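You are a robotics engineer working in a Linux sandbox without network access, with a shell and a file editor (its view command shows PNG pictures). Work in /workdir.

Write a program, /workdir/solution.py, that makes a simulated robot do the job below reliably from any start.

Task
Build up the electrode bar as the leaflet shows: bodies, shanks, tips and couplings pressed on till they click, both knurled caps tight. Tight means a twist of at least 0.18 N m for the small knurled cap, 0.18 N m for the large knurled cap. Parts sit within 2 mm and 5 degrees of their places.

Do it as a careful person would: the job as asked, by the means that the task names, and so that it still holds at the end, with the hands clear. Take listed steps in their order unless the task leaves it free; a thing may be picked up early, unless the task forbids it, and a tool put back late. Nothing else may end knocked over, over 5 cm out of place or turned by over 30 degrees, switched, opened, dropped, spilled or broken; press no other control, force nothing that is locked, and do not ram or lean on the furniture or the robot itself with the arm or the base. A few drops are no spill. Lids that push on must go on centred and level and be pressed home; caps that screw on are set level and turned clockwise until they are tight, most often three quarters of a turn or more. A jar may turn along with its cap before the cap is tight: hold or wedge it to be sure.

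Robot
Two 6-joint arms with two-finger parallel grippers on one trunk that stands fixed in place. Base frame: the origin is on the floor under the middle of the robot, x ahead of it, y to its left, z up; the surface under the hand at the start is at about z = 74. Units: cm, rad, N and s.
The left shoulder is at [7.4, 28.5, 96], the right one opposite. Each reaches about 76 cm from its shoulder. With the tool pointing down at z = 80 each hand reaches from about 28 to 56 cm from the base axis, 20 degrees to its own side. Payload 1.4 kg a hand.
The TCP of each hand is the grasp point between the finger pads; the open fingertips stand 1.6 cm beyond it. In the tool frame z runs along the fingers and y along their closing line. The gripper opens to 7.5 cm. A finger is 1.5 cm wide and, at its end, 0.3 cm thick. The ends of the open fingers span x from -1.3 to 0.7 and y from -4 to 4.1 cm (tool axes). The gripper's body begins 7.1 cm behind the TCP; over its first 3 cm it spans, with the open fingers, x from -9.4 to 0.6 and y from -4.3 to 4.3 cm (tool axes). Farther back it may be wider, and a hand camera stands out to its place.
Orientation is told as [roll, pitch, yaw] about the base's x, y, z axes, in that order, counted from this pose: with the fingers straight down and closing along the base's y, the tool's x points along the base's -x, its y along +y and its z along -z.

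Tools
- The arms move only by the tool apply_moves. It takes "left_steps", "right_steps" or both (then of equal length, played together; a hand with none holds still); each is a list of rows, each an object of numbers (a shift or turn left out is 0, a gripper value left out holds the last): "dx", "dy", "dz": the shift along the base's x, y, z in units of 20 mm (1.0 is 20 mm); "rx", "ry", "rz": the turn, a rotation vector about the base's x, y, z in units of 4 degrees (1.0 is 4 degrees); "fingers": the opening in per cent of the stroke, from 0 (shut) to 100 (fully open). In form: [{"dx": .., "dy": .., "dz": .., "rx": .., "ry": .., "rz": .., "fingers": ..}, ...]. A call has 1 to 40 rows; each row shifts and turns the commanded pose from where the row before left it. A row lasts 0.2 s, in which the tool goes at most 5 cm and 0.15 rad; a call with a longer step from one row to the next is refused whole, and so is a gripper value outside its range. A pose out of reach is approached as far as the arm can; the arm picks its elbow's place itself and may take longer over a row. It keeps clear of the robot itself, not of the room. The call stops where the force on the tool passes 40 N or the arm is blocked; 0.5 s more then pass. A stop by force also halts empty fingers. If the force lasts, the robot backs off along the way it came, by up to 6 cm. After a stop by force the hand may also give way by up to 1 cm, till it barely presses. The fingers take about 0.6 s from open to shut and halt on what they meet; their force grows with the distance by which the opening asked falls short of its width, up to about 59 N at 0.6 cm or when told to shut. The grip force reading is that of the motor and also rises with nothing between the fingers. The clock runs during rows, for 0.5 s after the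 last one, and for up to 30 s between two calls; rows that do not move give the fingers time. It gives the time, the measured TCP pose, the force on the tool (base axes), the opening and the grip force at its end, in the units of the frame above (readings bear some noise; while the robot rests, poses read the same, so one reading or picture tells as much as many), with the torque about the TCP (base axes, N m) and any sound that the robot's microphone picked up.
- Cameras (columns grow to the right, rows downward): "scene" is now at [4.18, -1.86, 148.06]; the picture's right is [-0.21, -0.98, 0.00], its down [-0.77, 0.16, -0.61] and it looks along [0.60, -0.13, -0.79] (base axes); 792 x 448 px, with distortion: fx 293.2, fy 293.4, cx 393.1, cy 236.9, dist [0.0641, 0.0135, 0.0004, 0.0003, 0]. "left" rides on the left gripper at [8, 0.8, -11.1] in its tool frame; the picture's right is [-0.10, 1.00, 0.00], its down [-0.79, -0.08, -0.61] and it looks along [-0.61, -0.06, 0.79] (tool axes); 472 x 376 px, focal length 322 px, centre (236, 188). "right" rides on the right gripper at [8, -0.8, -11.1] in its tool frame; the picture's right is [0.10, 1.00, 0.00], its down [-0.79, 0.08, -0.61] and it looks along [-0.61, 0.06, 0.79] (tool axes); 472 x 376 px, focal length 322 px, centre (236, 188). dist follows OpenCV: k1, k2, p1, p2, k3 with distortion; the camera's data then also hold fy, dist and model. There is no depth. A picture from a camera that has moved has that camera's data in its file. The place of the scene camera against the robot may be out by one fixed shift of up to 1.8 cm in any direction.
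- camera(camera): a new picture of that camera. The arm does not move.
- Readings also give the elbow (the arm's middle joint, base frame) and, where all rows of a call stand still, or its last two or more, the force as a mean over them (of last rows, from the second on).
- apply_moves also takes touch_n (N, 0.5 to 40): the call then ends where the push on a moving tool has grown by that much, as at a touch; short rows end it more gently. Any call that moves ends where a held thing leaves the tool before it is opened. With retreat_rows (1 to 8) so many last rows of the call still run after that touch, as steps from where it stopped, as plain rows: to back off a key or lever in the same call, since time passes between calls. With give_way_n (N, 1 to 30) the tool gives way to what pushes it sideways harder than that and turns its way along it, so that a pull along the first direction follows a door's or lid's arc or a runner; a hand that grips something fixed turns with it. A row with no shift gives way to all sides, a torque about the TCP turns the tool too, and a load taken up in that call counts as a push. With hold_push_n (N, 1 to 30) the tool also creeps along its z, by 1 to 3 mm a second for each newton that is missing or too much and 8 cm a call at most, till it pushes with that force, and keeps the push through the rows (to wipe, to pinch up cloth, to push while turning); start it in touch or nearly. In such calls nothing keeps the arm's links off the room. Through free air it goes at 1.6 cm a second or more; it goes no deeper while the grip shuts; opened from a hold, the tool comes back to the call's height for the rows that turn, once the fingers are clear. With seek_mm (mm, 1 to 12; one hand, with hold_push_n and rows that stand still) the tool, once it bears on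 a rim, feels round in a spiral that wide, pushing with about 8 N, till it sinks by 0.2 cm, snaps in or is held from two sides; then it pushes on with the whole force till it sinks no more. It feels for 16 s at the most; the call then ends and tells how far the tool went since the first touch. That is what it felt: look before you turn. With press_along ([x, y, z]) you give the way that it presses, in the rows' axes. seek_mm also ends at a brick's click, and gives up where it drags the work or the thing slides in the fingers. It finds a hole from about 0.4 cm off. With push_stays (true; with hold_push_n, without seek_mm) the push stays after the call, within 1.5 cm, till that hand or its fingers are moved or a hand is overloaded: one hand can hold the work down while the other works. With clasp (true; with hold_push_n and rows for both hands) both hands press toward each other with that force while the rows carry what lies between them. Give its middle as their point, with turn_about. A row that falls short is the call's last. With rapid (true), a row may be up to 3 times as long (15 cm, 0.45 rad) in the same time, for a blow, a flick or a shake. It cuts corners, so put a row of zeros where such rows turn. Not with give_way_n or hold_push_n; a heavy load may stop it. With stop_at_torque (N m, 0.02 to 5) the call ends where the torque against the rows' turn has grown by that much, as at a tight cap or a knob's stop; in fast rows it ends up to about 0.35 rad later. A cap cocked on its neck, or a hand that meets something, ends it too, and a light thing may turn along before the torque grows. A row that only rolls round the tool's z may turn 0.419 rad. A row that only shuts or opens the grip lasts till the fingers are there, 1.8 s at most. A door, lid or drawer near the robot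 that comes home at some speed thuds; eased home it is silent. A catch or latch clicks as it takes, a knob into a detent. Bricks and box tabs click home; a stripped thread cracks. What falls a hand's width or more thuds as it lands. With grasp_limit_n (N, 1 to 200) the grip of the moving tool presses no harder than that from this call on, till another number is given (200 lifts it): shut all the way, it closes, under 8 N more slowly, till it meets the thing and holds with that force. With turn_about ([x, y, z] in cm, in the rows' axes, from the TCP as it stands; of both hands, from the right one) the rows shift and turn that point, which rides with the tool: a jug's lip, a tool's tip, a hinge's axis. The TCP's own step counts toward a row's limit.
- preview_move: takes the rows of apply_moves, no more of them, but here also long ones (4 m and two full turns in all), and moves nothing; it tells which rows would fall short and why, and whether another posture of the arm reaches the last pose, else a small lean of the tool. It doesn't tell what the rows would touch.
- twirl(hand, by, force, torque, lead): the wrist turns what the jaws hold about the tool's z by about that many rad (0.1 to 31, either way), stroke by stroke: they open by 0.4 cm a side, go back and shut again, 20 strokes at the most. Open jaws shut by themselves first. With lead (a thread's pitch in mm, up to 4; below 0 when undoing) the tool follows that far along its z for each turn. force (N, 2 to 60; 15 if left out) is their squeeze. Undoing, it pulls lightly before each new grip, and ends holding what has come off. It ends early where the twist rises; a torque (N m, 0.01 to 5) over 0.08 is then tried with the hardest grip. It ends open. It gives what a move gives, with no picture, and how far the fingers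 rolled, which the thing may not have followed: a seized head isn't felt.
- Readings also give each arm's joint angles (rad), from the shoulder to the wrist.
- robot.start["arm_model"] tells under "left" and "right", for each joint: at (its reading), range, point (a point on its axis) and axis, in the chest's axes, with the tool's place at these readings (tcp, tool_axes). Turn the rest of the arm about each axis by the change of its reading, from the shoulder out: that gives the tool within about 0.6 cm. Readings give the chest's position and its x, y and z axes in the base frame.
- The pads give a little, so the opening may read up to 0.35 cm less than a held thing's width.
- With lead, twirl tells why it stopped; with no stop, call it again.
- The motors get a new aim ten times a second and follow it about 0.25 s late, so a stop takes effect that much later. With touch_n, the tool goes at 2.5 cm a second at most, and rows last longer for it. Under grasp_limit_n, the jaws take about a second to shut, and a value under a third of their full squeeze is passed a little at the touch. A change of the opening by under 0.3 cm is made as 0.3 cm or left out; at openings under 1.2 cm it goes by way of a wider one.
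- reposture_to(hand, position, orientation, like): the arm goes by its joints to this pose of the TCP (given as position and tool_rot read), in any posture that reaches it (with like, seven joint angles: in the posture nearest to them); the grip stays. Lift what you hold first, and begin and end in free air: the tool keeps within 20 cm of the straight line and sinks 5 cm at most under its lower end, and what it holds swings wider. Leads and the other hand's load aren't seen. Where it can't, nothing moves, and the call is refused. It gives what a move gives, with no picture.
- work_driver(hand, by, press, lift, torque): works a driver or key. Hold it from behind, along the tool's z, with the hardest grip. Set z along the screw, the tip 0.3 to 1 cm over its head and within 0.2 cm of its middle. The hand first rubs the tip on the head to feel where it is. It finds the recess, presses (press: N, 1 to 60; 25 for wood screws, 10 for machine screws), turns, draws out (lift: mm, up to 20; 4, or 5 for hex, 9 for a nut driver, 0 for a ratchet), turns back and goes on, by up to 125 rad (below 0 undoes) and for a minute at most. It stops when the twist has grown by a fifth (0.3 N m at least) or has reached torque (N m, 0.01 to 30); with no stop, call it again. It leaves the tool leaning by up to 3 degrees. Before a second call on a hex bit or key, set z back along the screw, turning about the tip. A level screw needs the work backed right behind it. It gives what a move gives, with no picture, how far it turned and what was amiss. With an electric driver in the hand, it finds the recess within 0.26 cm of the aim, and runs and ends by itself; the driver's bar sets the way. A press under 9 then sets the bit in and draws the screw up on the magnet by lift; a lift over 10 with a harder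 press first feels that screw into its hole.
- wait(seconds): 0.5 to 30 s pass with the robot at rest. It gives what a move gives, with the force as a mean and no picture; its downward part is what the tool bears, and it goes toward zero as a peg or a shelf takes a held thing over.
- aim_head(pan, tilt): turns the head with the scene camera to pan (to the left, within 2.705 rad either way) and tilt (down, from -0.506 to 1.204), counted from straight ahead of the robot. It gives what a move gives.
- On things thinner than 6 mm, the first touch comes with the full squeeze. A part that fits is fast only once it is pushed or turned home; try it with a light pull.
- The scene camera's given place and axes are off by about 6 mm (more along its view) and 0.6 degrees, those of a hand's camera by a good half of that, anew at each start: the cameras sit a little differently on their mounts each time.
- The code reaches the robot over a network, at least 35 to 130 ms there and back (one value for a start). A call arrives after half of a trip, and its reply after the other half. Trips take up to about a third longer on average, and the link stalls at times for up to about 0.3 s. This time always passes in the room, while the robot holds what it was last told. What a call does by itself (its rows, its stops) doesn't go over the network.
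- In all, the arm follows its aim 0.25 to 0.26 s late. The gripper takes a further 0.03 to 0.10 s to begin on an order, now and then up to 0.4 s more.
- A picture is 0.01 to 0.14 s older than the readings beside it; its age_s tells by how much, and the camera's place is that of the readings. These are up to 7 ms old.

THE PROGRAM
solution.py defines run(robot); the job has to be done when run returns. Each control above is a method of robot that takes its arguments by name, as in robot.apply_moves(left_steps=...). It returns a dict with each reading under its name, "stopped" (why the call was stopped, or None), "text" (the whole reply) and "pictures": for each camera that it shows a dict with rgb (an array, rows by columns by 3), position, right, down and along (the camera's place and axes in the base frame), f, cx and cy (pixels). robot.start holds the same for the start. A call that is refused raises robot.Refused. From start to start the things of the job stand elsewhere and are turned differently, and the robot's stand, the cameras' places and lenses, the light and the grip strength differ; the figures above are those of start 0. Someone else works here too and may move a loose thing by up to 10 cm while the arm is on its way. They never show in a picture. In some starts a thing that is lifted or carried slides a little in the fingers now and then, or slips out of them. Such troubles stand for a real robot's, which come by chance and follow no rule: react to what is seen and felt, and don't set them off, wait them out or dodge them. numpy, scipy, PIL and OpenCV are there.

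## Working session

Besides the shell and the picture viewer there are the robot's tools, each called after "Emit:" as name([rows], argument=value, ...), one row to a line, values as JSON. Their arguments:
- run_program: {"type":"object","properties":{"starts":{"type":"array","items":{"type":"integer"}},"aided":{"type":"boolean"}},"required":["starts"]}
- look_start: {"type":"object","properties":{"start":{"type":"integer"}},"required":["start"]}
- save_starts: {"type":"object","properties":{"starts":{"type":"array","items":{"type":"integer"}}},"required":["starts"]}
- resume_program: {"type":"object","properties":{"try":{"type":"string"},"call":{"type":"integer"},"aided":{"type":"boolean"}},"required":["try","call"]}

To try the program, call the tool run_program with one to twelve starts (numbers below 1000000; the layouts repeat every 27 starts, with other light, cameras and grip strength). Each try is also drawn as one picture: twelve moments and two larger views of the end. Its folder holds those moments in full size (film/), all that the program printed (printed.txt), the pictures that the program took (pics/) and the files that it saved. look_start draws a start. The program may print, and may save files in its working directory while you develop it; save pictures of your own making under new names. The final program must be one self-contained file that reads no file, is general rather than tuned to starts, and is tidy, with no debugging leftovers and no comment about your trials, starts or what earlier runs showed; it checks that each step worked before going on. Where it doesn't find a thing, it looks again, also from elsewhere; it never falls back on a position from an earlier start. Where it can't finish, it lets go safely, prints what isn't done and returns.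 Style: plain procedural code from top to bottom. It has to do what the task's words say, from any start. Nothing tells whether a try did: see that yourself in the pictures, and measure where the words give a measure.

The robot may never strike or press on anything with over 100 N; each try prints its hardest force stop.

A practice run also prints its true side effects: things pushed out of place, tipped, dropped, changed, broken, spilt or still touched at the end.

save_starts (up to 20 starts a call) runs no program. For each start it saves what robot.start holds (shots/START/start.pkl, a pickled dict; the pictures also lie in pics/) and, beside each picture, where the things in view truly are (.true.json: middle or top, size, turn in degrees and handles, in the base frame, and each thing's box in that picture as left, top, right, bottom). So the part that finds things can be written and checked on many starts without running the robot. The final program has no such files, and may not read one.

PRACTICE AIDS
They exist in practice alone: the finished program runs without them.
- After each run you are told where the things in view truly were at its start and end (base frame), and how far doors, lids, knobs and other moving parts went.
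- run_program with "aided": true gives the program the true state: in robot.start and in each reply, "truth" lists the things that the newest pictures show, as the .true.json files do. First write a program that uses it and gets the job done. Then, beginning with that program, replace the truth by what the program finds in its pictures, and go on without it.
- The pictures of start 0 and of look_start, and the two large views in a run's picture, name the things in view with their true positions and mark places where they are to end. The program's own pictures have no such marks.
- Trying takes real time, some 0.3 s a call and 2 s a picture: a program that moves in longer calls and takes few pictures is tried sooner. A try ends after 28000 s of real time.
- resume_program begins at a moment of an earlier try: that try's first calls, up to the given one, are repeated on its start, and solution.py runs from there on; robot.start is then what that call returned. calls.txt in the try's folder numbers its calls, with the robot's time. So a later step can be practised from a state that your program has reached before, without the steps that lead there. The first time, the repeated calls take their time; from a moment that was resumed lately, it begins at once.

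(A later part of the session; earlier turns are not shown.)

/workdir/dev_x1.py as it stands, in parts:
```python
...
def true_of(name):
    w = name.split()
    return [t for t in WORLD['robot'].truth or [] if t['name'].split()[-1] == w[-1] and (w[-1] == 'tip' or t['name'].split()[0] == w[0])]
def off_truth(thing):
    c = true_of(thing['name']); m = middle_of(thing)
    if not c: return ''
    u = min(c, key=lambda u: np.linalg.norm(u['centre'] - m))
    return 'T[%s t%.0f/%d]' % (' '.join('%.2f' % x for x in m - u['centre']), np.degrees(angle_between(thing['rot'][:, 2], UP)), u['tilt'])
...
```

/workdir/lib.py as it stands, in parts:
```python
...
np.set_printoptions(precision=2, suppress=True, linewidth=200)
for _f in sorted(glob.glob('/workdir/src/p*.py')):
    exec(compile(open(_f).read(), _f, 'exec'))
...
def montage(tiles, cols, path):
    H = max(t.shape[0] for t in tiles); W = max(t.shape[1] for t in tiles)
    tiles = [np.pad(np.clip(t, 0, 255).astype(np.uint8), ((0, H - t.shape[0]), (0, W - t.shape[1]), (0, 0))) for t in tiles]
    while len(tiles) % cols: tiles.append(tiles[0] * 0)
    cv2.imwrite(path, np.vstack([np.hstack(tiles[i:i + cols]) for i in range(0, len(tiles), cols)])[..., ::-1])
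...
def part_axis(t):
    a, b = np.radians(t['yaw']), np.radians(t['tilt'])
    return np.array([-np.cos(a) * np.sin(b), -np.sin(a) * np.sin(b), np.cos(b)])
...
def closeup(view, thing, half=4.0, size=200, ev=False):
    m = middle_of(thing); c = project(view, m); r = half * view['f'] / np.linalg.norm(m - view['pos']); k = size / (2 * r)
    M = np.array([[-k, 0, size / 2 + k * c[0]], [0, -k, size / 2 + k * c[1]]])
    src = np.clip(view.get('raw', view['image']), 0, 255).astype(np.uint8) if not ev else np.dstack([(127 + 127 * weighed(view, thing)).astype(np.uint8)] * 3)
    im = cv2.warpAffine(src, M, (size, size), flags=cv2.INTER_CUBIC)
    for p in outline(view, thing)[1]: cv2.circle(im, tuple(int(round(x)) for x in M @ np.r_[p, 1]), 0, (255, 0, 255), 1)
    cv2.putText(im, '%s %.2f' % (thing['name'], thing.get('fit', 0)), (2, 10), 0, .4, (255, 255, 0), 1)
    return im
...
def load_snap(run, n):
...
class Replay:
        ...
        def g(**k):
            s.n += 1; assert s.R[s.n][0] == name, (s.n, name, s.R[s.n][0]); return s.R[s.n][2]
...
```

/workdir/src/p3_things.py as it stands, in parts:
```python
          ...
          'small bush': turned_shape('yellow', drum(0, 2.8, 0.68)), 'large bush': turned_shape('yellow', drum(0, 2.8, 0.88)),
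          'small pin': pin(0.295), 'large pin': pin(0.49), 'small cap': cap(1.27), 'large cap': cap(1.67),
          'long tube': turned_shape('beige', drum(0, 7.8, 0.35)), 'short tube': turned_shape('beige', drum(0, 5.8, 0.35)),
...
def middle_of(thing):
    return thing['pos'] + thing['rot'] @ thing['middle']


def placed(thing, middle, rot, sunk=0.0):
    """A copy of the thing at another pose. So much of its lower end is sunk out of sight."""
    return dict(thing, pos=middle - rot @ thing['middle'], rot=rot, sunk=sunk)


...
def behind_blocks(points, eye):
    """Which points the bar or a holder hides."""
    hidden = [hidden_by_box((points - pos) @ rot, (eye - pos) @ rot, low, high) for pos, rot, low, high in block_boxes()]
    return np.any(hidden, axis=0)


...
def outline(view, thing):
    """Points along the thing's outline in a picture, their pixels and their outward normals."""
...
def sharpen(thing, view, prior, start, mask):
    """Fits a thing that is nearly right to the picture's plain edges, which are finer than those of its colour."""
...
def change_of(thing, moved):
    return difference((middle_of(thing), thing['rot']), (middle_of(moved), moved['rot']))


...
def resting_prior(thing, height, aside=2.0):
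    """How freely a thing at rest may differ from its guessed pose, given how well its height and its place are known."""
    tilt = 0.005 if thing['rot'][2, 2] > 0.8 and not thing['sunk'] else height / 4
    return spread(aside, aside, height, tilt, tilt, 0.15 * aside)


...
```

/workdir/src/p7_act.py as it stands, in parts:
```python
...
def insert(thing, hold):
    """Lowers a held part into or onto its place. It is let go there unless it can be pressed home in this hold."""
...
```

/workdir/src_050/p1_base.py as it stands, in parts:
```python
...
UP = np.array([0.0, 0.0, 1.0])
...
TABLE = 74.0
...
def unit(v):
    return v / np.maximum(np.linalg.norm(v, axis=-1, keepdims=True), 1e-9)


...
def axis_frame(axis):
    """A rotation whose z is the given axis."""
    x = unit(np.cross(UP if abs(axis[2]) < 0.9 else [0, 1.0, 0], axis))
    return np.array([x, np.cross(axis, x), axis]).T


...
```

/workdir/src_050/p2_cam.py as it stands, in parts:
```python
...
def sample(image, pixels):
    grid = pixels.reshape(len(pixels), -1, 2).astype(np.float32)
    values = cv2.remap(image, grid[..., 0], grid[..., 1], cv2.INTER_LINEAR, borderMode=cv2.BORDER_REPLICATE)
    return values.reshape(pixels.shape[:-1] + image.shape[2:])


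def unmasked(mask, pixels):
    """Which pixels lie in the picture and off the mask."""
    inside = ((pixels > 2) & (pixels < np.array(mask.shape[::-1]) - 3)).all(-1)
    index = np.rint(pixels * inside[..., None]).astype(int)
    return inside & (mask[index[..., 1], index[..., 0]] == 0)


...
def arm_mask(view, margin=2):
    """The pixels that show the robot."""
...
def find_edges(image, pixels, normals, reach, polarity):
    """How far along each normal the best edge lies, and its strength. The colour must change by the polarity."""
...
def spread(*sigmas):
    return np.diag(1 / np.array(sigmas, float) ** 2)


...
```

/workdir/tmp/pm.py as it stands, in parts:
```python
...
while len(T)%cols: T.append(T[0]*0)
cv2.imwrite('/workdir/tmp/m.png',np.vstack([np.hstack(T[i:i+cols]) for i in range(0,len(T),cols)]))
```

```bash
cd /workdir; cat > tmp/lp1.py <<'EOF'
import sys; sys.path.insert(0,'/workdir')
from lib import *
S=[('052_start23',79),('052_start23',82),('052_start23',311),('052_start50',273),('052_start50',276),('052_start50',300),('052_start77',365),('052_start77',420),('052_start77',447),('052_start77',530),('052_start104',85),('052_start104',327)]
tiles=[]
for run,n in S:
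    view,th=load_snap(run,n)
    t=true_of('large pin')[0]
    tt=placed(th,np.array(t['centre']),axis_frame(part_axis(t)))
    f=tt
    pr=spread(.4,.4,.05,.05,.05,.1)
    best=max((sharpen(dict(tt,pos=tt['pos']+[dx,dy,0]),view,pr,tt,arm_mask(view)) for dx in (-.15,0,.15) for dy in (-.15,0,.15,.3)),key=lambda g:g['fit'])
    print(run,n,t['size'],t['tilt'],t['yaw'],'%.2f'%best['fit'],change_of(tt,best))
    tiles.append(closeup(view,best,2.8,330))
montage(tiles,4,'/workdir/tmp/m.png')
EOF
python3 tmp/lp1.py
```

```text
052_start23 79 [1.7, 1.7, 4.2] 79 1.0 0.30 [ 0.05 -0.02  0.    0.    0.    0.01]
052_start23 82 [1.7, 1.7, 4.2] 79 1.0 0.40 [-0.12  0.28  0.   -0.   -0.01 -0.02]
052_start23 311 [1.7, 1.7, 4.2] 104 -133.0 0.38 [-0.21 -0.19 -0.   -0.    0.    0.03]
052_start50 273 [1.7, 1.7, 4.2] 79 1.0 0.44 [-0.24 -0.18 -0.   -0.   -0.   -0.04]
052_start50 276 [1.7, 1.7, 4.2] 79 1.0 0.30 [ 0.07 -0.08  0.    0.    0.   -0.01]
052_start50 300 [1.7, 1.7, 4.2] 104 -142.0 0.31 [-0.07  0.25 -0.   -0.    0.01  0.02]
052_start77 365 [1.7, 1.7, 4.2] 103 47.0 0.47 [ 0.09 -0.07 -0.    0.   -0.    0.04]
052_start77 420 [1.7, 1.7, 4.2] 104 39.0 0.34 [-0.01 -0.03  0.   -0.    0.   -0.  ]
052_start77 447 [1.7, 1.7, 4.2] 104 39.0 0.31 [-0.06 -0.01  0.    0.   -0.    0.02]
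052_start77 530 [1.7, 1.7, 4.2] 104 169.0 0.33 [-0.06  0.14  0.    0.   -0.01  0.05]
052_start104 85 [1.7, 1.7, 4.2] 79 1.0 0.29 [-0.05  0.27 -0.   -0.    0.    0.01]
052_start104 327 [1.7, 1.7, 4.2] 104 36.0 0.24 [ 0.15  0.22 -0.    0.    0.    0.  ]
```

View /workdir/tmp/m.png

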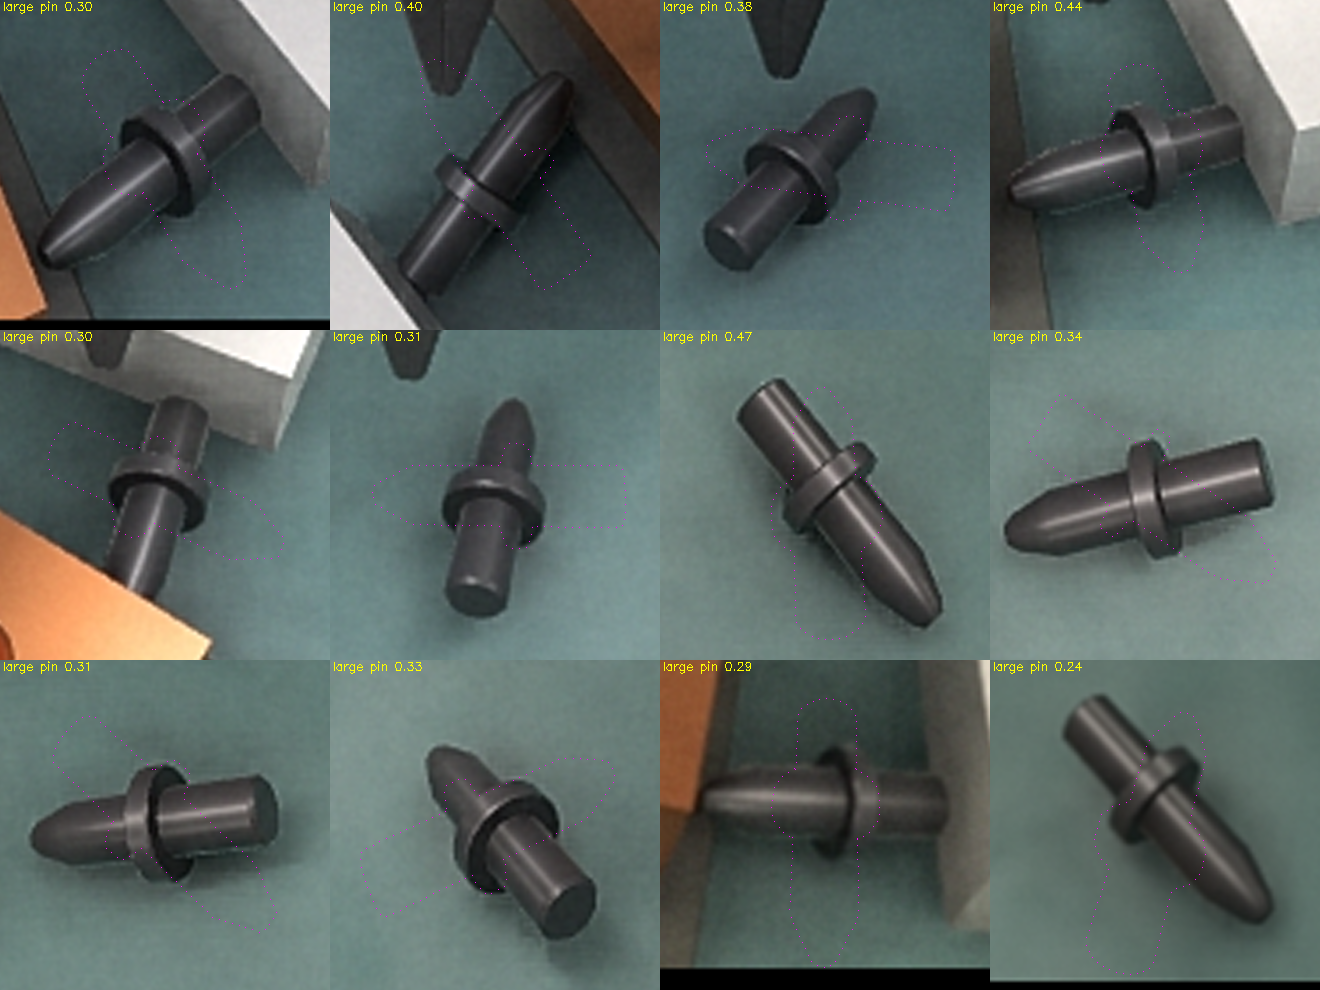

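```bash
cd /workdir; sed -i 's/axis_frame(part_axis(t))/axis_frame(part_axis(dict(t,yaw=t["yaw"]-90)))/' tmp/lp1.py; python3 tmp/lp1.py
```

```text
052_start23 79 [1.7, 1.7, 4.2] 79 1.0 0.55 [-0.15  0.01 -0.    0.01 -0.    0.07]
052_start23 82 [1.7, 1.7, 4.2] 79 1.0 0.55 [ 0.16  0.01 -0.    0.    0.   -0.03]
052_start23 311 [1.7, 1.7, 4.2] 104 -133.0 0.48 [ 0.08  0.18 -0.   -0.   -0.   -0.01]
052_start50 273 [1.7, 1.7, 4.2] 79 1.0 0.61 [-0.16  0.05 -0.    0.    0.   -0.01]
052_start50 276 [1.7, 1.7, 4.2] 79 1.0 0.56 [-0.11  0.01 -0.   -0.   -0.    0.03]
052_start50 300 [1.7, 1.7, 4.2] 104 -142.0 0.87 [-0.06  0.21 -0.01  0.    0.01 -0.05]
052_start77 365 [1.7, 1.7, 4.2] 103 47.0 0.36 [-0.06  0.26 -0.    0.    0.01  0.01]
052_start77 420 [1.7, 1.7, 4.2] 104 39.0 0.29 [-0.   -0.04  0.    0.    0.   -0.03]
052_start77 447 [1.7, 1.7, 4.2] 104 39.0 0.35 [-0.23  0.02 -0.    0.    0.    0.02]
052_start77 530 [1.7, 1.7, 4.2] 104 169.0 0.40 [-0.    0.14  0.    0.   -0.    0.02]
052_start104 85 [1.7, 1.7, 4.2] 79 1.0 0.53 [-0.15  0.28 -0.   -0.   -0.    0.  ]
052_start104 327 [1.7, 1.7, 4.2] 104 36.0 0.33 [ 0.04 -0.16  0.   -0.   -0.   -0.  ]
```

View /workdir/tmp/m.png

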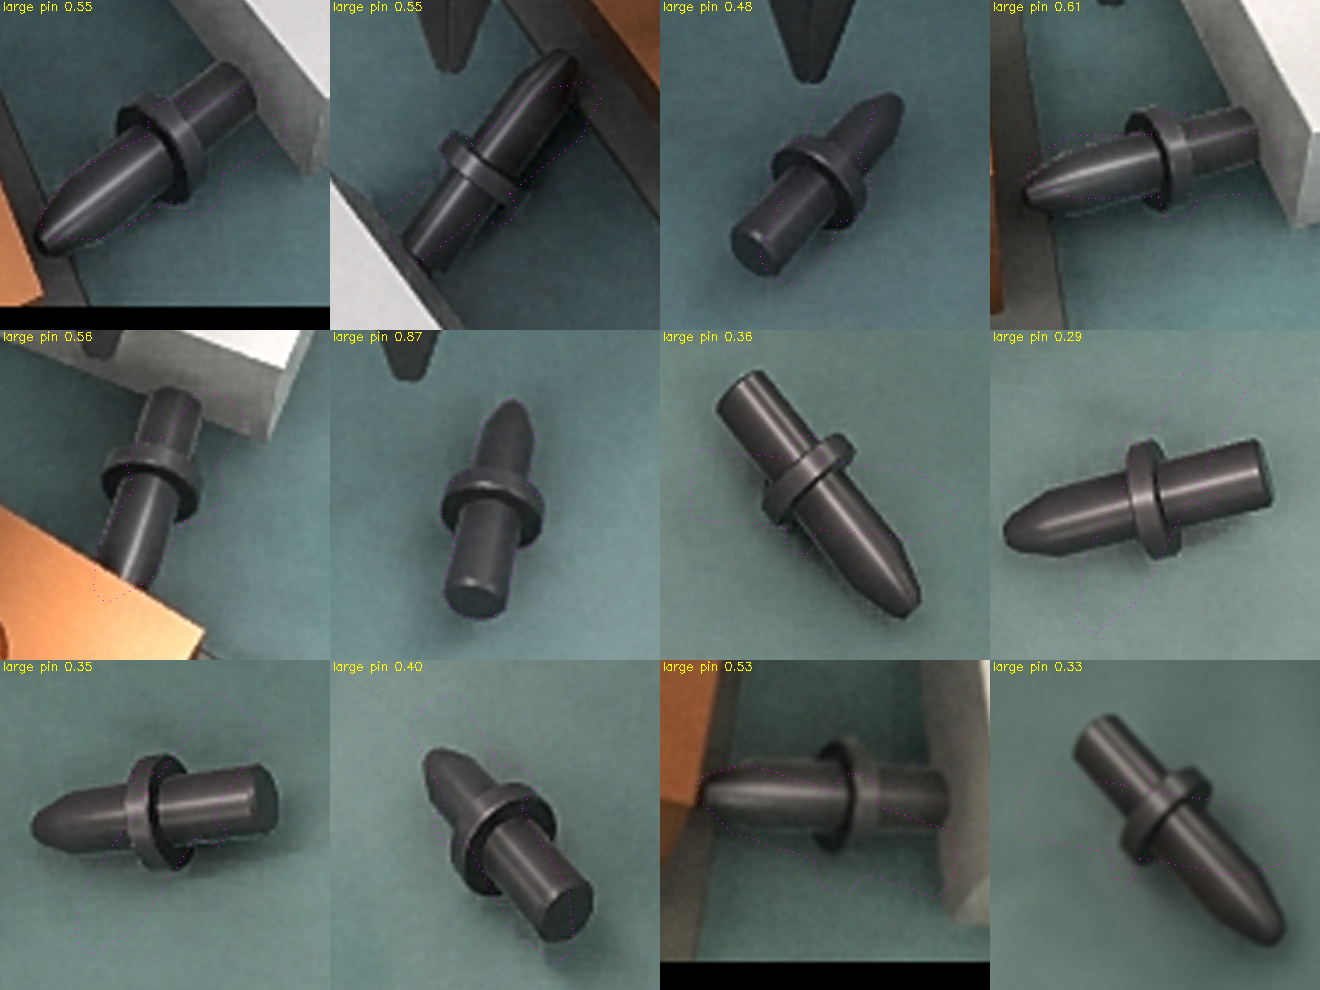

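```bash
cd /workdir; cat > tmp/lp2.py <<'EOF'
import sys,time; sys.path.insert(0,'/workdir')
from lib import *
S=[('052_start23',79),('052_start23',82),('052_start23',311),('052_start50',273),('052_start50',276),('052_start50',300),('052_start77',338),('052_start77',341),('052_start77',365),('052_start77',368),('052_start77',420),('052_start77',447),('052_start77',484),('052_start77',530),('052_start104',85),('052_start104',88),('052_start104',327),('052_start104',330),
('052_start23',331),('052_start23',359),('052_start23',442),('052_start50',488),('052_start50',491),('052_start50',430)]
tiles=[]
for run,n in S:
    view,th=load_snap(run,n)
    t=true_of('large pin')[0]
    t0=time.time(); res=[]
    mask=arm_mask(view)
    for way in (1,-1):
        opts=[]
        for dip,sh in product((-.2,.2),(-.7,-.35,0,.35,.7)):
            ax=unit(th['rot'][:,2]*[1,1,0])*way; ax=ax*np.cos(dip)-UP*np.sin(dip)
            m=middle_of(th)+sh*ax*[1,1,0]; m[2]=TABLE+th['radius']-dip/3
            g=placed(th,m,axis_frame(ax))
            opts.append(sharpen(g,view,resting_prior(g,0.1,1.0),g,mask))
        res.append(max(opts,key=lambda g:g['fit']))
    best=max(res,key=lambda g:g['fit'])
    print(run,n,'%.2f %.2f seen %.2f'%(res[0]['fit'],res[1]['fit'],best['seen']),off_truth(best),'%.2fs'%(time.time()-t0))
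    tiles.append(closeup(view,best,2.8,220))
montage(tiles,6,'/workdir/tmp/m.png')
EOF
python3 tmp/lp2.py
```

```text
052_start23 79 0.69 0.65 seen 0.83 T[0.32 -0.68 -0.00 t79/79] 0.09s
052_start23 82 0.79 0.84 seen 1.00 T[0.03 0.11 0.01 t79/79] 0.09s
052_start23 311 0.92 0.70 seen 1.00 T[-0.03 0.16 -0.06 t102/104] 0.09s
052_start50 273 0.67 0.72 seen 1.00 T[0.04 0.14 -0.14 t101/79] 0.09s
052_start50 276 0.82 0.84 seen 0.82 T[0.13 0.21 0.01 t78/79] 0.08s
052_start50 300 0.67 0.79 seen 1.00 T[-0.04 0.19 -0.06 t102/104] 0.09s
052_start77 338 0.78 0.74 seen 0.95 T[0.27 -0.40 -0.14 t102/79] 0.09s
052_start77 341 0.86 0.85 seen 0.85 T[0.31 -0.37 -0.14 t102/79] 0.08s
052_start77 365 0.72 0.80 seen 1.00 T[-0.08 -0.35 -0.02 t102/103] 0.09s
052_start77 368 0.89 0.77 seen 0.95 T[0.05 0.26 -0.05 t101/103] 0.09s
052_start77 420 0.82 0.84 seen 1.00 T[-0.09 -0.37 -0.03 t101/104] 0.10s
052_start77 447 0.58 0.59 seen 1.00 T[0.02 -0.06 -0.03 t101/104] 0.09s
052_start77 484 0.92 0.76 seen 1.00 T[0.03 0.25 -0.02 t101/104] 0.09s
052_start77 530 0.75 0.87 seen 1.00 T[-0.04 0.16 -0.06 t102/104] 0.09s
052_start104 85 0.60 0.52 seen 1.00 T[0.03 0.09 -0.12 t101/79] 0.09s
052_start104 88 0.74 0.72 seen 0.88 T[0.40 -0.31 -0.11 t102/79] 0.08s
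052_start104 327 0.90 0.77 seen 1.00 T[-0.17 0.21 -0.04 t101/104] 0.09s
052_start104 330 0.82 0.66 seen 1.00 T[-0.02 0.25 -0.07 t102/104] 0.09s
052_start23 331 0.30 0.29 seen 0.62 T[4.50 31.34 0.11 t79/104] 0.08s
052_start23 359 0.52 0.51 seen 0.81 T[9.63 2.55 0.11 t78/104] 0.09s
052_start23 442 0.23 0.26 seen 1.00 T[4.54 26.17 -0.03 t101/104] 0.08s
052_start50 488 0.62 0.59 seen 0.53 T[2.51 45.23 -0.03 t101/104] 0.08s
052_start50 491 0.51 0.46 seen 0.55 T[2.30 46.46 0.11 t79/104] 0.08s
052_start50 430 0.32 0.35 seen 1.00 T[12.49 32.99 -0.03 t101/104] 0.09s
```

View /workdir/tmp/m.png

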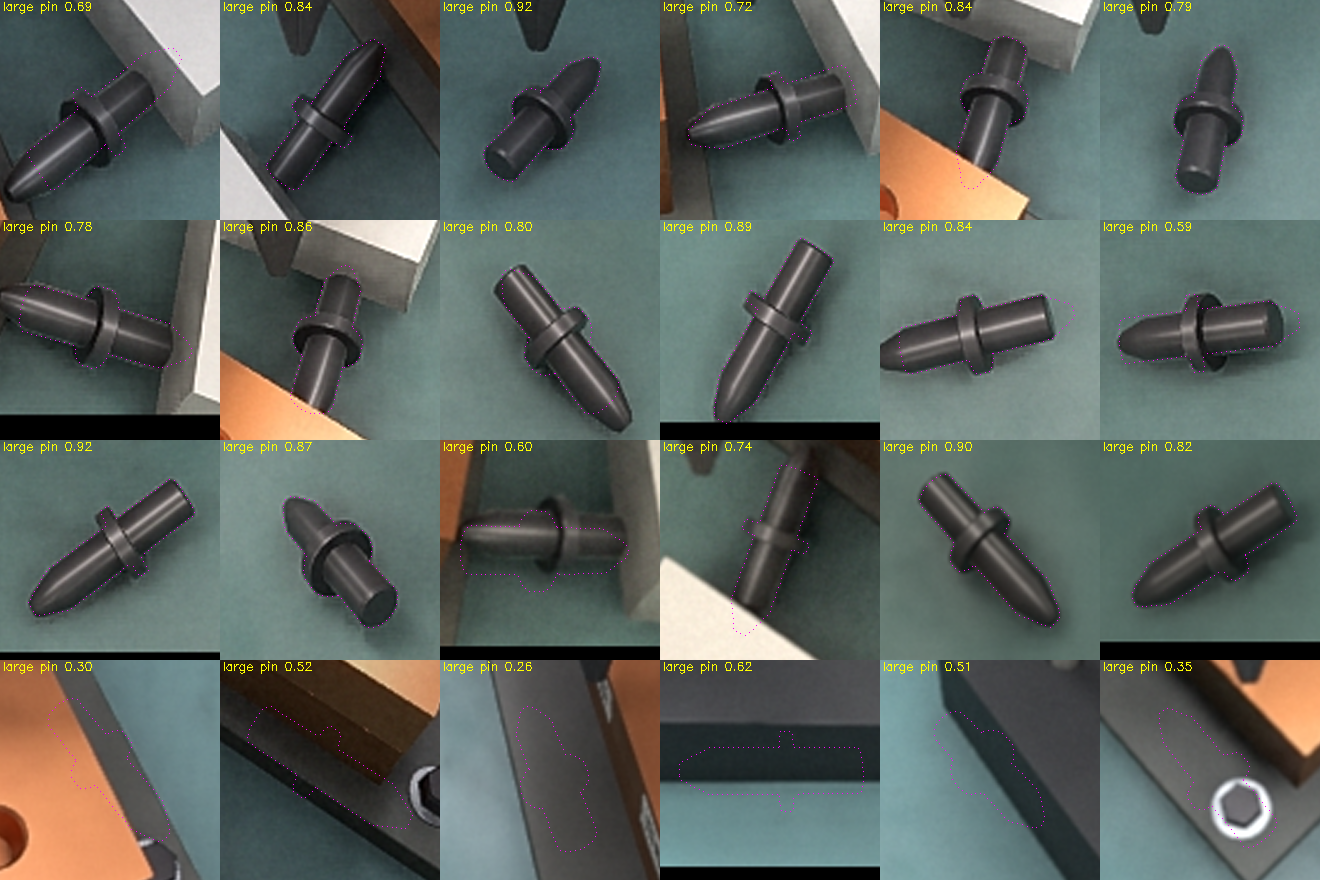

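```bash
cd /workdir; cat > tmp/lp3.py <<'EOF'
import sys,time; sys.path.insert(0,'/workdir')
from lib import *
S=[('052_start23',79),('052_start23',82),('052_start23',311),('052_start50',273),('052_start50',276),('052_start50',300),('052_start77',338),('052_start77',341),('052_start77',365),('052_start77',368),('052_start77',420),('052_start77',447),('052_start77',484),('052_start77',530),('052_start104',85),('052_start104',88),('052_start104',327),('052_start104',330),
('052_start23',331),('052_start23',359),('052_start23',442),('052_start50',488),('052_start50',491),('052_start50',430)]
tiles=[]
def scores(g,view,mask):
    points,pixels,normals=outline(view,g)
    seen=unmasked(mask,pixels)&~behind_blocks(points,view['pos'])
    sh,st=find_edges(view['image'],pixels,normals,2,np.zeros((len(pixels),3)))
    ok=(np.abs(sh)<0.9)*seen
    z=(points-g['pos'])@g['rot'][:,2]
    ends=(z<0.12)|(z>3.5)
    L=np.log(view['image']+10)
    d=sample(L,(pixels+1.5*normals)[None])[0]-sample(L,(pixels-1.5*normals)[None])[0]
    con=np.clip(np.linalg.norm(d,axis=1)/0.25,0,1)*seen
    return np.array([g['fit'],g['fit']*g['seen'],np.mean(ok*np.clip(st/12,0,1)),np.mean((ok*np.clip(st/12,0,1))[ends]),con.mean(),con[ends].mean()])
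for run,n in S:
    view,th=load_snap(run,n)
    t=true_of('large pin')[0]
    t0=time.time()
    mask=arm_mask(view)
    def round_(th):
      res=[]
      for way in (1,-1):
        opts=[]
        for dip,sh,la in product((-.2,.2),(-.7,-.35,0,.35,.7),(0,.2,-.2)):
            ax=unit(th['rot'][:,2]*[1,1,0])*way; side=np.cross(ax,UP); ax=ax*np.cos(dip)-UP*np.sin(dip)
            m=middle_of(th)+sh*ax*[1,1,0]+la*side; m[2]=TABLE+th['radius']-dip/3
            g=placed(th,m,axis_frame(ax))
            opts.append(sharpen(g,view,resting_prior(g,0.1,1.0),g,mask))
        res.append(max(opts,key=lambda g:g['fit']*g['seen']))
      return res
    res=round_(th); res=round_(max(res,key=lambda g:g['fit']*g['seen']))
    tc=np.array(t['centre'])+[0,.18,0]
    res.sort(key=lambda g:np.linalg.norm((middle_of(g)-tc)[:2]))
    a,b=scores(res[0],view,mask),scores(res[1],view,mask)
    print(run[9:],n,a,'lead',a-b,off_truth(res[0]))
    tiles.append(closeup(view,res[0],2.8,220))
montage(tiles,6,'/workdir/tmp/m.png')
EOF
python3 tmp/lp3.py
```

```text
23 79 [0.71 0.71 0.64 0.8  0.82 0.89] lead [0.01 0.08 0.08 0.5  0.07 0.38] T[0.02 0.25 0.01 t79/79]
23 82 [0.84 0.84 0.78 0.71 0.95 0.92] lead [0.13 0.13 0.25 0.29 0.12 0.09] T[0.03 0.11 0.01 t79/79]
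23 311 [0.92 0.92 0.9  1.   0.95 1.  ] lead [0.16 0.16 0.22 0.65 0.09 0.34] T[-0.03 0.16 -0.06 t102/104]
50 273 [0.63 0.63 0.51 0.49 0.68 0.7 ] lead [-0.14 -0.14 -0.13 -0.13 -0.08 -0.16] T[0.00 0.06 -0.02 t79/79]
50 276 [0.84 0.69 0.66 0.45 0.71 0.44] lead [0.   0.01 0.   0.22 0.01 0.13] T[0.13 0.21 0.01 t78/79]
50 300 [0.82 0.82 0.81 0.83 0.99 1.  ] lead [0.12 0.12 0.15 0.41 0.05 0.17] T[-0.04 0.19 -0.06 t102/104]
77 338 [0.78 0.78 0.74 0.84 0.87 0.93] lead [0.09 0.09 0.19 0.44 0.02 0.19] T[0.07 0.20 -0.02 t78/79]
77 341 [0.86 0.72 0.68 0.48 0.75 0.48] lead [0.03 0.02 0.01 0.12 0.02 0.04] T[0.13 0.19 -0.00 t78/79]
77 365 [0.77 0.77 0.72 0.59 0.9  0.86] lead [-0.06 -0.06 -0.04  0.01 -0.01 -0.02] T[0.05 0.38 0.12 t79/103]
77 368 [0.89 0.85 0.83 0.83 0.89 0.82] lead [0.17 0.13 0.14 0.58 0.14 0.55] T[0.05 0.26 -0.05 t101/103]
77 420 [0.91 0.91 0.91 1.   0.95 1.  ] lead [0.09 0.09 0.14 0.54 0.07 0.4 ] T[0.00 0.28 -0.02 t102/104]
77 447 [0.61 0.61 0.57 0.39 0.79 0.51] lead [ 0.    0.    0.01 -0.07 -0.02 -0.12] T[-0.00 0.34 0.11 t79/104]
77 484 [0.92 0.92 0.91 0.97 0.94 0.99] lead [0.16 0.16 0.18 0.66 0.15 0.55] T[0.03 0.25 -0.03 t101/104]
77 530 [0.87 0.87 0.87 1.   0.99 1.  ] lead [0.11 0.11 0.13 0.57 0.09 0.27] T[-0.04 0.17 -0.06 t102/104]
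104 85 [0.76 0.76 0.58 0.53 0.83 0.89] lead [0.03 0.1  0.11 0.38 0.13 0.45] T[0.34 0.33 0.01 t79/79]
104 88 [0.68 0.68 0.58 0.35 0.8  0.74] lead [-0.1  -0.    0.    0.12  0.01  0.28] T[0.23 0.26 0.02 t79/79]
104 327 [0.89 0.89 0.88 0.83 0.98 0.98] lead [0.13 0.13 0.14 0.47 0.12 0.42] T[-0.17 0.21 -0.05 t101/104]
104 330 [0.81 0.81 0.8  0.96 0.92 1.  ] lead [0.14 0.14 0.15 0.68 0.11 0.49] T[-0.03 0.25 -0.06 t102/104]
23 331 [0.56 0.51 0.51 0.29 0.69 0.46] lead [ 0.01  0.01  0.01 -0.01 -0.03 -0.08] T[4.22 29.79 0.09 t79/104]
23 359 [0.53 0.53 0.37 0.4  0.69 0.73] lead [-0.06  0.05 -0.07  0.12  0.07  0.2 ] T[11.03 2.42 -0.03 t102/104]
23 442 [0.39 0.39 0.38 0.2  0.46 0.33] lead [-0.01 -0.01  0.02  0.01  0.13  0.08] T[4.11 26.54 -0.03 t101/104]
50 488 [0.56 0.31 0.16 0.13 0.19 0.25] lead [-0.05 -0.01  0.01  0.02  0.   -0.02] T[2.45 44.78 0.11 t79/104]
50 491 [0.84 0.37 0.32 0.08 0.34 0.17] lead [ 0.03  0.   -0.   -0.   -0.04 -0.12] T[2.82 46.40 -0.02 t101/104]
50 430 [0.45 0.45 0.44 0.59 0.68 0.78] lead [0.01 0.01 0.11 0.43 0.19 0.47] T[12.26 32.78 -0.02 t101/104]
```

```bash
cd /workdir; ls -la runs/052_start23 | head -30; tail -3 runs/052_start23/calls.txt | cut -c1-150; tail -3 runs/052_start50/calls.txt | cut -c1-150; cat dev.py; for s in 25 52 47 48 49 62 86 80 104 77; do tail -2 runs/052_start$s/out.txt | tr '\n' ' ' | cut -c1-150; echo; done
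```

```text
total 97732
drwxr-xr-x   5 agent agent     4096 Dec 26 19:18 .
drwxr-xr-x 158 agent agent     4096 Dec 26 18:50 ..
-rw-r--r--   1 agent agent    13850 Jan  1  1970 calls.txt
drwxr-xr-x   2 agent agent     4096 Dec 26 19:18 film
-rw-r--r--   1 agent agent  1492900 Jan  1  1970 film.png
-rw-r--r--   1 agent agent 96786230 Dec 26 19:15 log.pkl
-rw-r--r--   1 agent agent     8348 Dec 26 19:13 out.txt
drwxr-xr-x   2 agent agent    12288 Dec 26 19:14 pics
-rw-r--r--   1 agent agent        0 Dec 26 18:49 printed.txt
-rw-r--r--   1 agent agent      178 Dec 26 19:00 saved.txt
drwxr-xr-x   2 agent agent     4096 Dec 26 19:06 snap
-rw-r--r--   1 agent agent   129316 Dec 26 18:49 solution.py
-rw-r--r--   1 agent agent   142597 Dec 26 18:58 state_large_body.pkl
-rw-r--r--   1 agent agent   142036 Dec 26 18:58 state_large_body_set.pkl
-rw-r--r--   1 agent agent   145202 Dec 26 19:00 state_large_bush.pkl
-rw-r--r--   1 agent agent   144641 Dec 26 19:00 state_large_bush_set.pkl
-rw-r--r--   1 agent agent   141298 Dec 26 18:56 state_small_body.pkl
-rw-r--r--   1 agent agent   140732 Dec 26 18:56 state_small_body_set.pkl
-rw-r--r--   1 agent agent   143902 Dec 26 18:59 state_small_bush.pkl
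-rw-r--r--   1 agent agent   143341 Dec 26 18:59 state_small_bush_set.pkl
-rw-r--r--   1 agent agent   146501 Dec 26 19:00 state_small_pin.pkl
-rw-r--r--   1 agent agent   145940 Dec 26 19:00 state_small_pin_set.pkl
-rw-r--r--   1 agent agent   140669 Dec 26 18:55 state_survey.pkl
614 1202.3 s apply_moves
615 1202.3 s camera
616 1206.4 s apply_moves
662 1327.7 s apply_moves
663 1328.0 s camera
664 1351.3 s apply_moves
import numpy as np, pickle, time
from kin import *
np.set_printoptions(precision=2,suppress=True,linewidth=170)
class Dev:
    def __init__(s,robot):
        s.robot=robot; s.r=robot.start; s.log=[]
        s.cmd={h:list(s.pose(h)) for h in SIDE}
    def pose(s,h): return np.array(s.r[h+'_position']),rmat(s.r[h+'_tool_rot'])
    def sync(s,h): s.cmd[h]=list(s.pose(h))
    def rows(s,h,p,R,n=None,f=None,v=3.5,w=0.13):
        p0,Ra=s.cmd[h]; d=np.array(p,float)-p0; rv=rvec(R@Ra.T)
        n=n or int(max(np.linalg.norm(d)/v,np.linalg.norm(rv)/w))+1
        r=dict(zip(['dx','dy','dz','rx','ry','rz'],[float(x) for x in list(d/n/2)+list(np.degrees(rv)/n/4)]))
        if f is not None: r['fingers']=f
        s.cmd[h]=[np.array(p,float),R]
        return [dict(r) for _ in range(n)]
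    def call(s,name,quiet=False,**k):
        s.r=r=getattr(s.robot,name)(**k)
        ex=[l for l in r['text'].split('\n') if not l.startswith(('time','left_','right_','chest','head','left joints','right joints'))]
        if ex or r['stopped']: print('   !!',r['stopped'],ex)
        return r
    def show(s,h,tag=''):
        r=s.r; p,R=s.pose(h)
        print(f"{r['time']:.1f}",tag,h,p,'err',p-s.cmd[h][0],np.degrees(rvec(R@s.cmd[h][1].T)),'F',r[h+'_force'],'M',r[h+'_moment'],'gap',r[h+'_finger_gap'],r[h+'_grasp_force'],flush=True)
    def go(s,h,p,R=None,f=None,n=None,tag='',v=3.5,**k):
        if R is None: R=s.cmd[h][1]
        r=s.call('apply_moves',**{h+'_steps':s.rows(h,p,R,n,f,v)},**k); s.show(h,tag)
        if r['stopped'] or 'out of reach' in r['text']: s.sync(h)
        return r
    def pic(s,h,tag=''):
        c=s.robot.camera(camera=h); s.log.append(dict(r=s.r,cam=h,pic=c['pictures'][h],truth=c.get('truth'),tag=tag,cmd={a:list(b) for a,b in s.cmd.items()})); return c
    def save(s): pickle.dump(s.log,open('log.pkl','wb'))
    def jgo(s,h,p,R,f=None,tag=''):
        q0=ik(h,*s.cmd[h])[0]; q1,sl=ik(h,np.array(p,float),R)
        assert ok(h,p,R,0.02,0.1),(h,p,np.round(q1,2),sl)
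        for n in range(1,80):
            P=[fk(h,q0+(q1-q0)*t/n) for t in range(n+1)]
            if all(np.linalg.norm(a[0]-b[0])<4 and np.linalg.norm(rvec(a[1]@b[1].T))<.14 for a,b in zip(P,P[1:])): break
        rows=sum((s.rows(h,*x,n=1,f=f) for x in P[1:]),[])
        for i in range(0,len(rows),40): r=s.call('apply_moves',**{h+'_steps':rows[i:i+40]})
        s.show(h,tag)
        if r['stopped'] or 'out of reach' in r['text']: s.sync(h)
        return r
def frame(z,x):
    z=np.array(z,float); z/=np.linalg.norm(z); x=np.array(x,float); x-=z*(x@z); x/=np.linalg.norm(x)
    return np.array([x,np.cross(z,x),z]).T
  end red coupling T[-0.02 -0.00 0.01 t0/1] real 2453 cpu 101 

  end red coupling T[0.06 0.11 -0.00 t0/0] real 2425 cpu 117 

  end red coupling T[0.06 -0.22 0.02 t0/1] real 2418 cpu 80 

  end red coupling T[0.07 0.02 -0.00 t0/1] real 2186 cpu 97 

  end red coupling T[-0.03 -0.11 0.00 t0/0] real 2311 cpu 124 

  end red coupling T[0.01 0.11 0.00 t0/1] real 2303 cpu 119 

  end red coupling T[-0.18 -0.14 -0.01 t0/1] real 2124 cpu 122 

  end red coupling T[-0.01 0.15 0.00 t0/0] real 2465 cpu 109 

  end red coupling T[0.15 0.29 -0.01 t0/1] real 2343 cpu 156 

  end red coupling T[-7.54 -21.80 4.19 t0/90] real 1973 cpu 413 
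```

```bash
cd /workdir; free -m; cat /sys/fs/cgroup/memory.max /sys/fs/cgroup/memory.peak 2>/dev/null; cat /sys/fs/cgroup/memory.events 2>/dev/null; ulimit -a | egrep "cpu|memory"; df -h /workdir | tail -1; cat harness.py | head -60
```

```text
               total        used        free      shared  buff/cache   available
Mem:            3984         385        2940          13         926        3599
Swap:              0           0           0
max locked memory           (kbytes, -l) 8192
max memory size             (kbytes, -m) unlimited
cpu time                   (seconds, -t) unlimited
virtual memory              (kbytes, -v) unlimited
/dev/vda        252G   20G   62G  25% /


def run(robot):
    import sys, pickle, time, traceback
    np.set_printoptions(precision=2, suppress=True, linewidth=200)
    real = sys.stdout; sys.stdout = open('out.txt', 'w', buffering=1); t0 = time.time()
    f = open('log.pkl', 'wb'); pickle.dump(('start', {}, robot.start), f)
    class Proxy:
        Refused = robot.Refused; start = robot.start; n = 0; truth = robot.start.get('truth'); t = 0
        def __getattr__(s, name):
            def g(**k):
                r = getattr(robot, name)(**k); s.n += 1
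                pickle.dump((name, k, r), f); f.flush()
                if r.get('truth'): s.truth = r['truth']
                s.t = r.get('time', s.t)
                ex = [l for l in r['text'].split('\n') if not l.startswith(('time', 'left_', 'right_', 'chest', 'head', 'left joints', 'right joints', 'taken', 'stops so far'))]
                if ex: print(f'   !! #{s.n} t={s.t}', name, {a: b for a, b in k.items() if 'steps' not in a}, ex)
                return r
            return g
    try:
        main(Proxy())
    except (Enough, Trouble) as e:
        print('ENDED', repr(e))
    except Exception:
        print(traceback.format_exc()); print('CRASH', file=real)
    print('real', round(time.time() - t0), 'cpu', round(time.process_time())); sys.stdout = real
```

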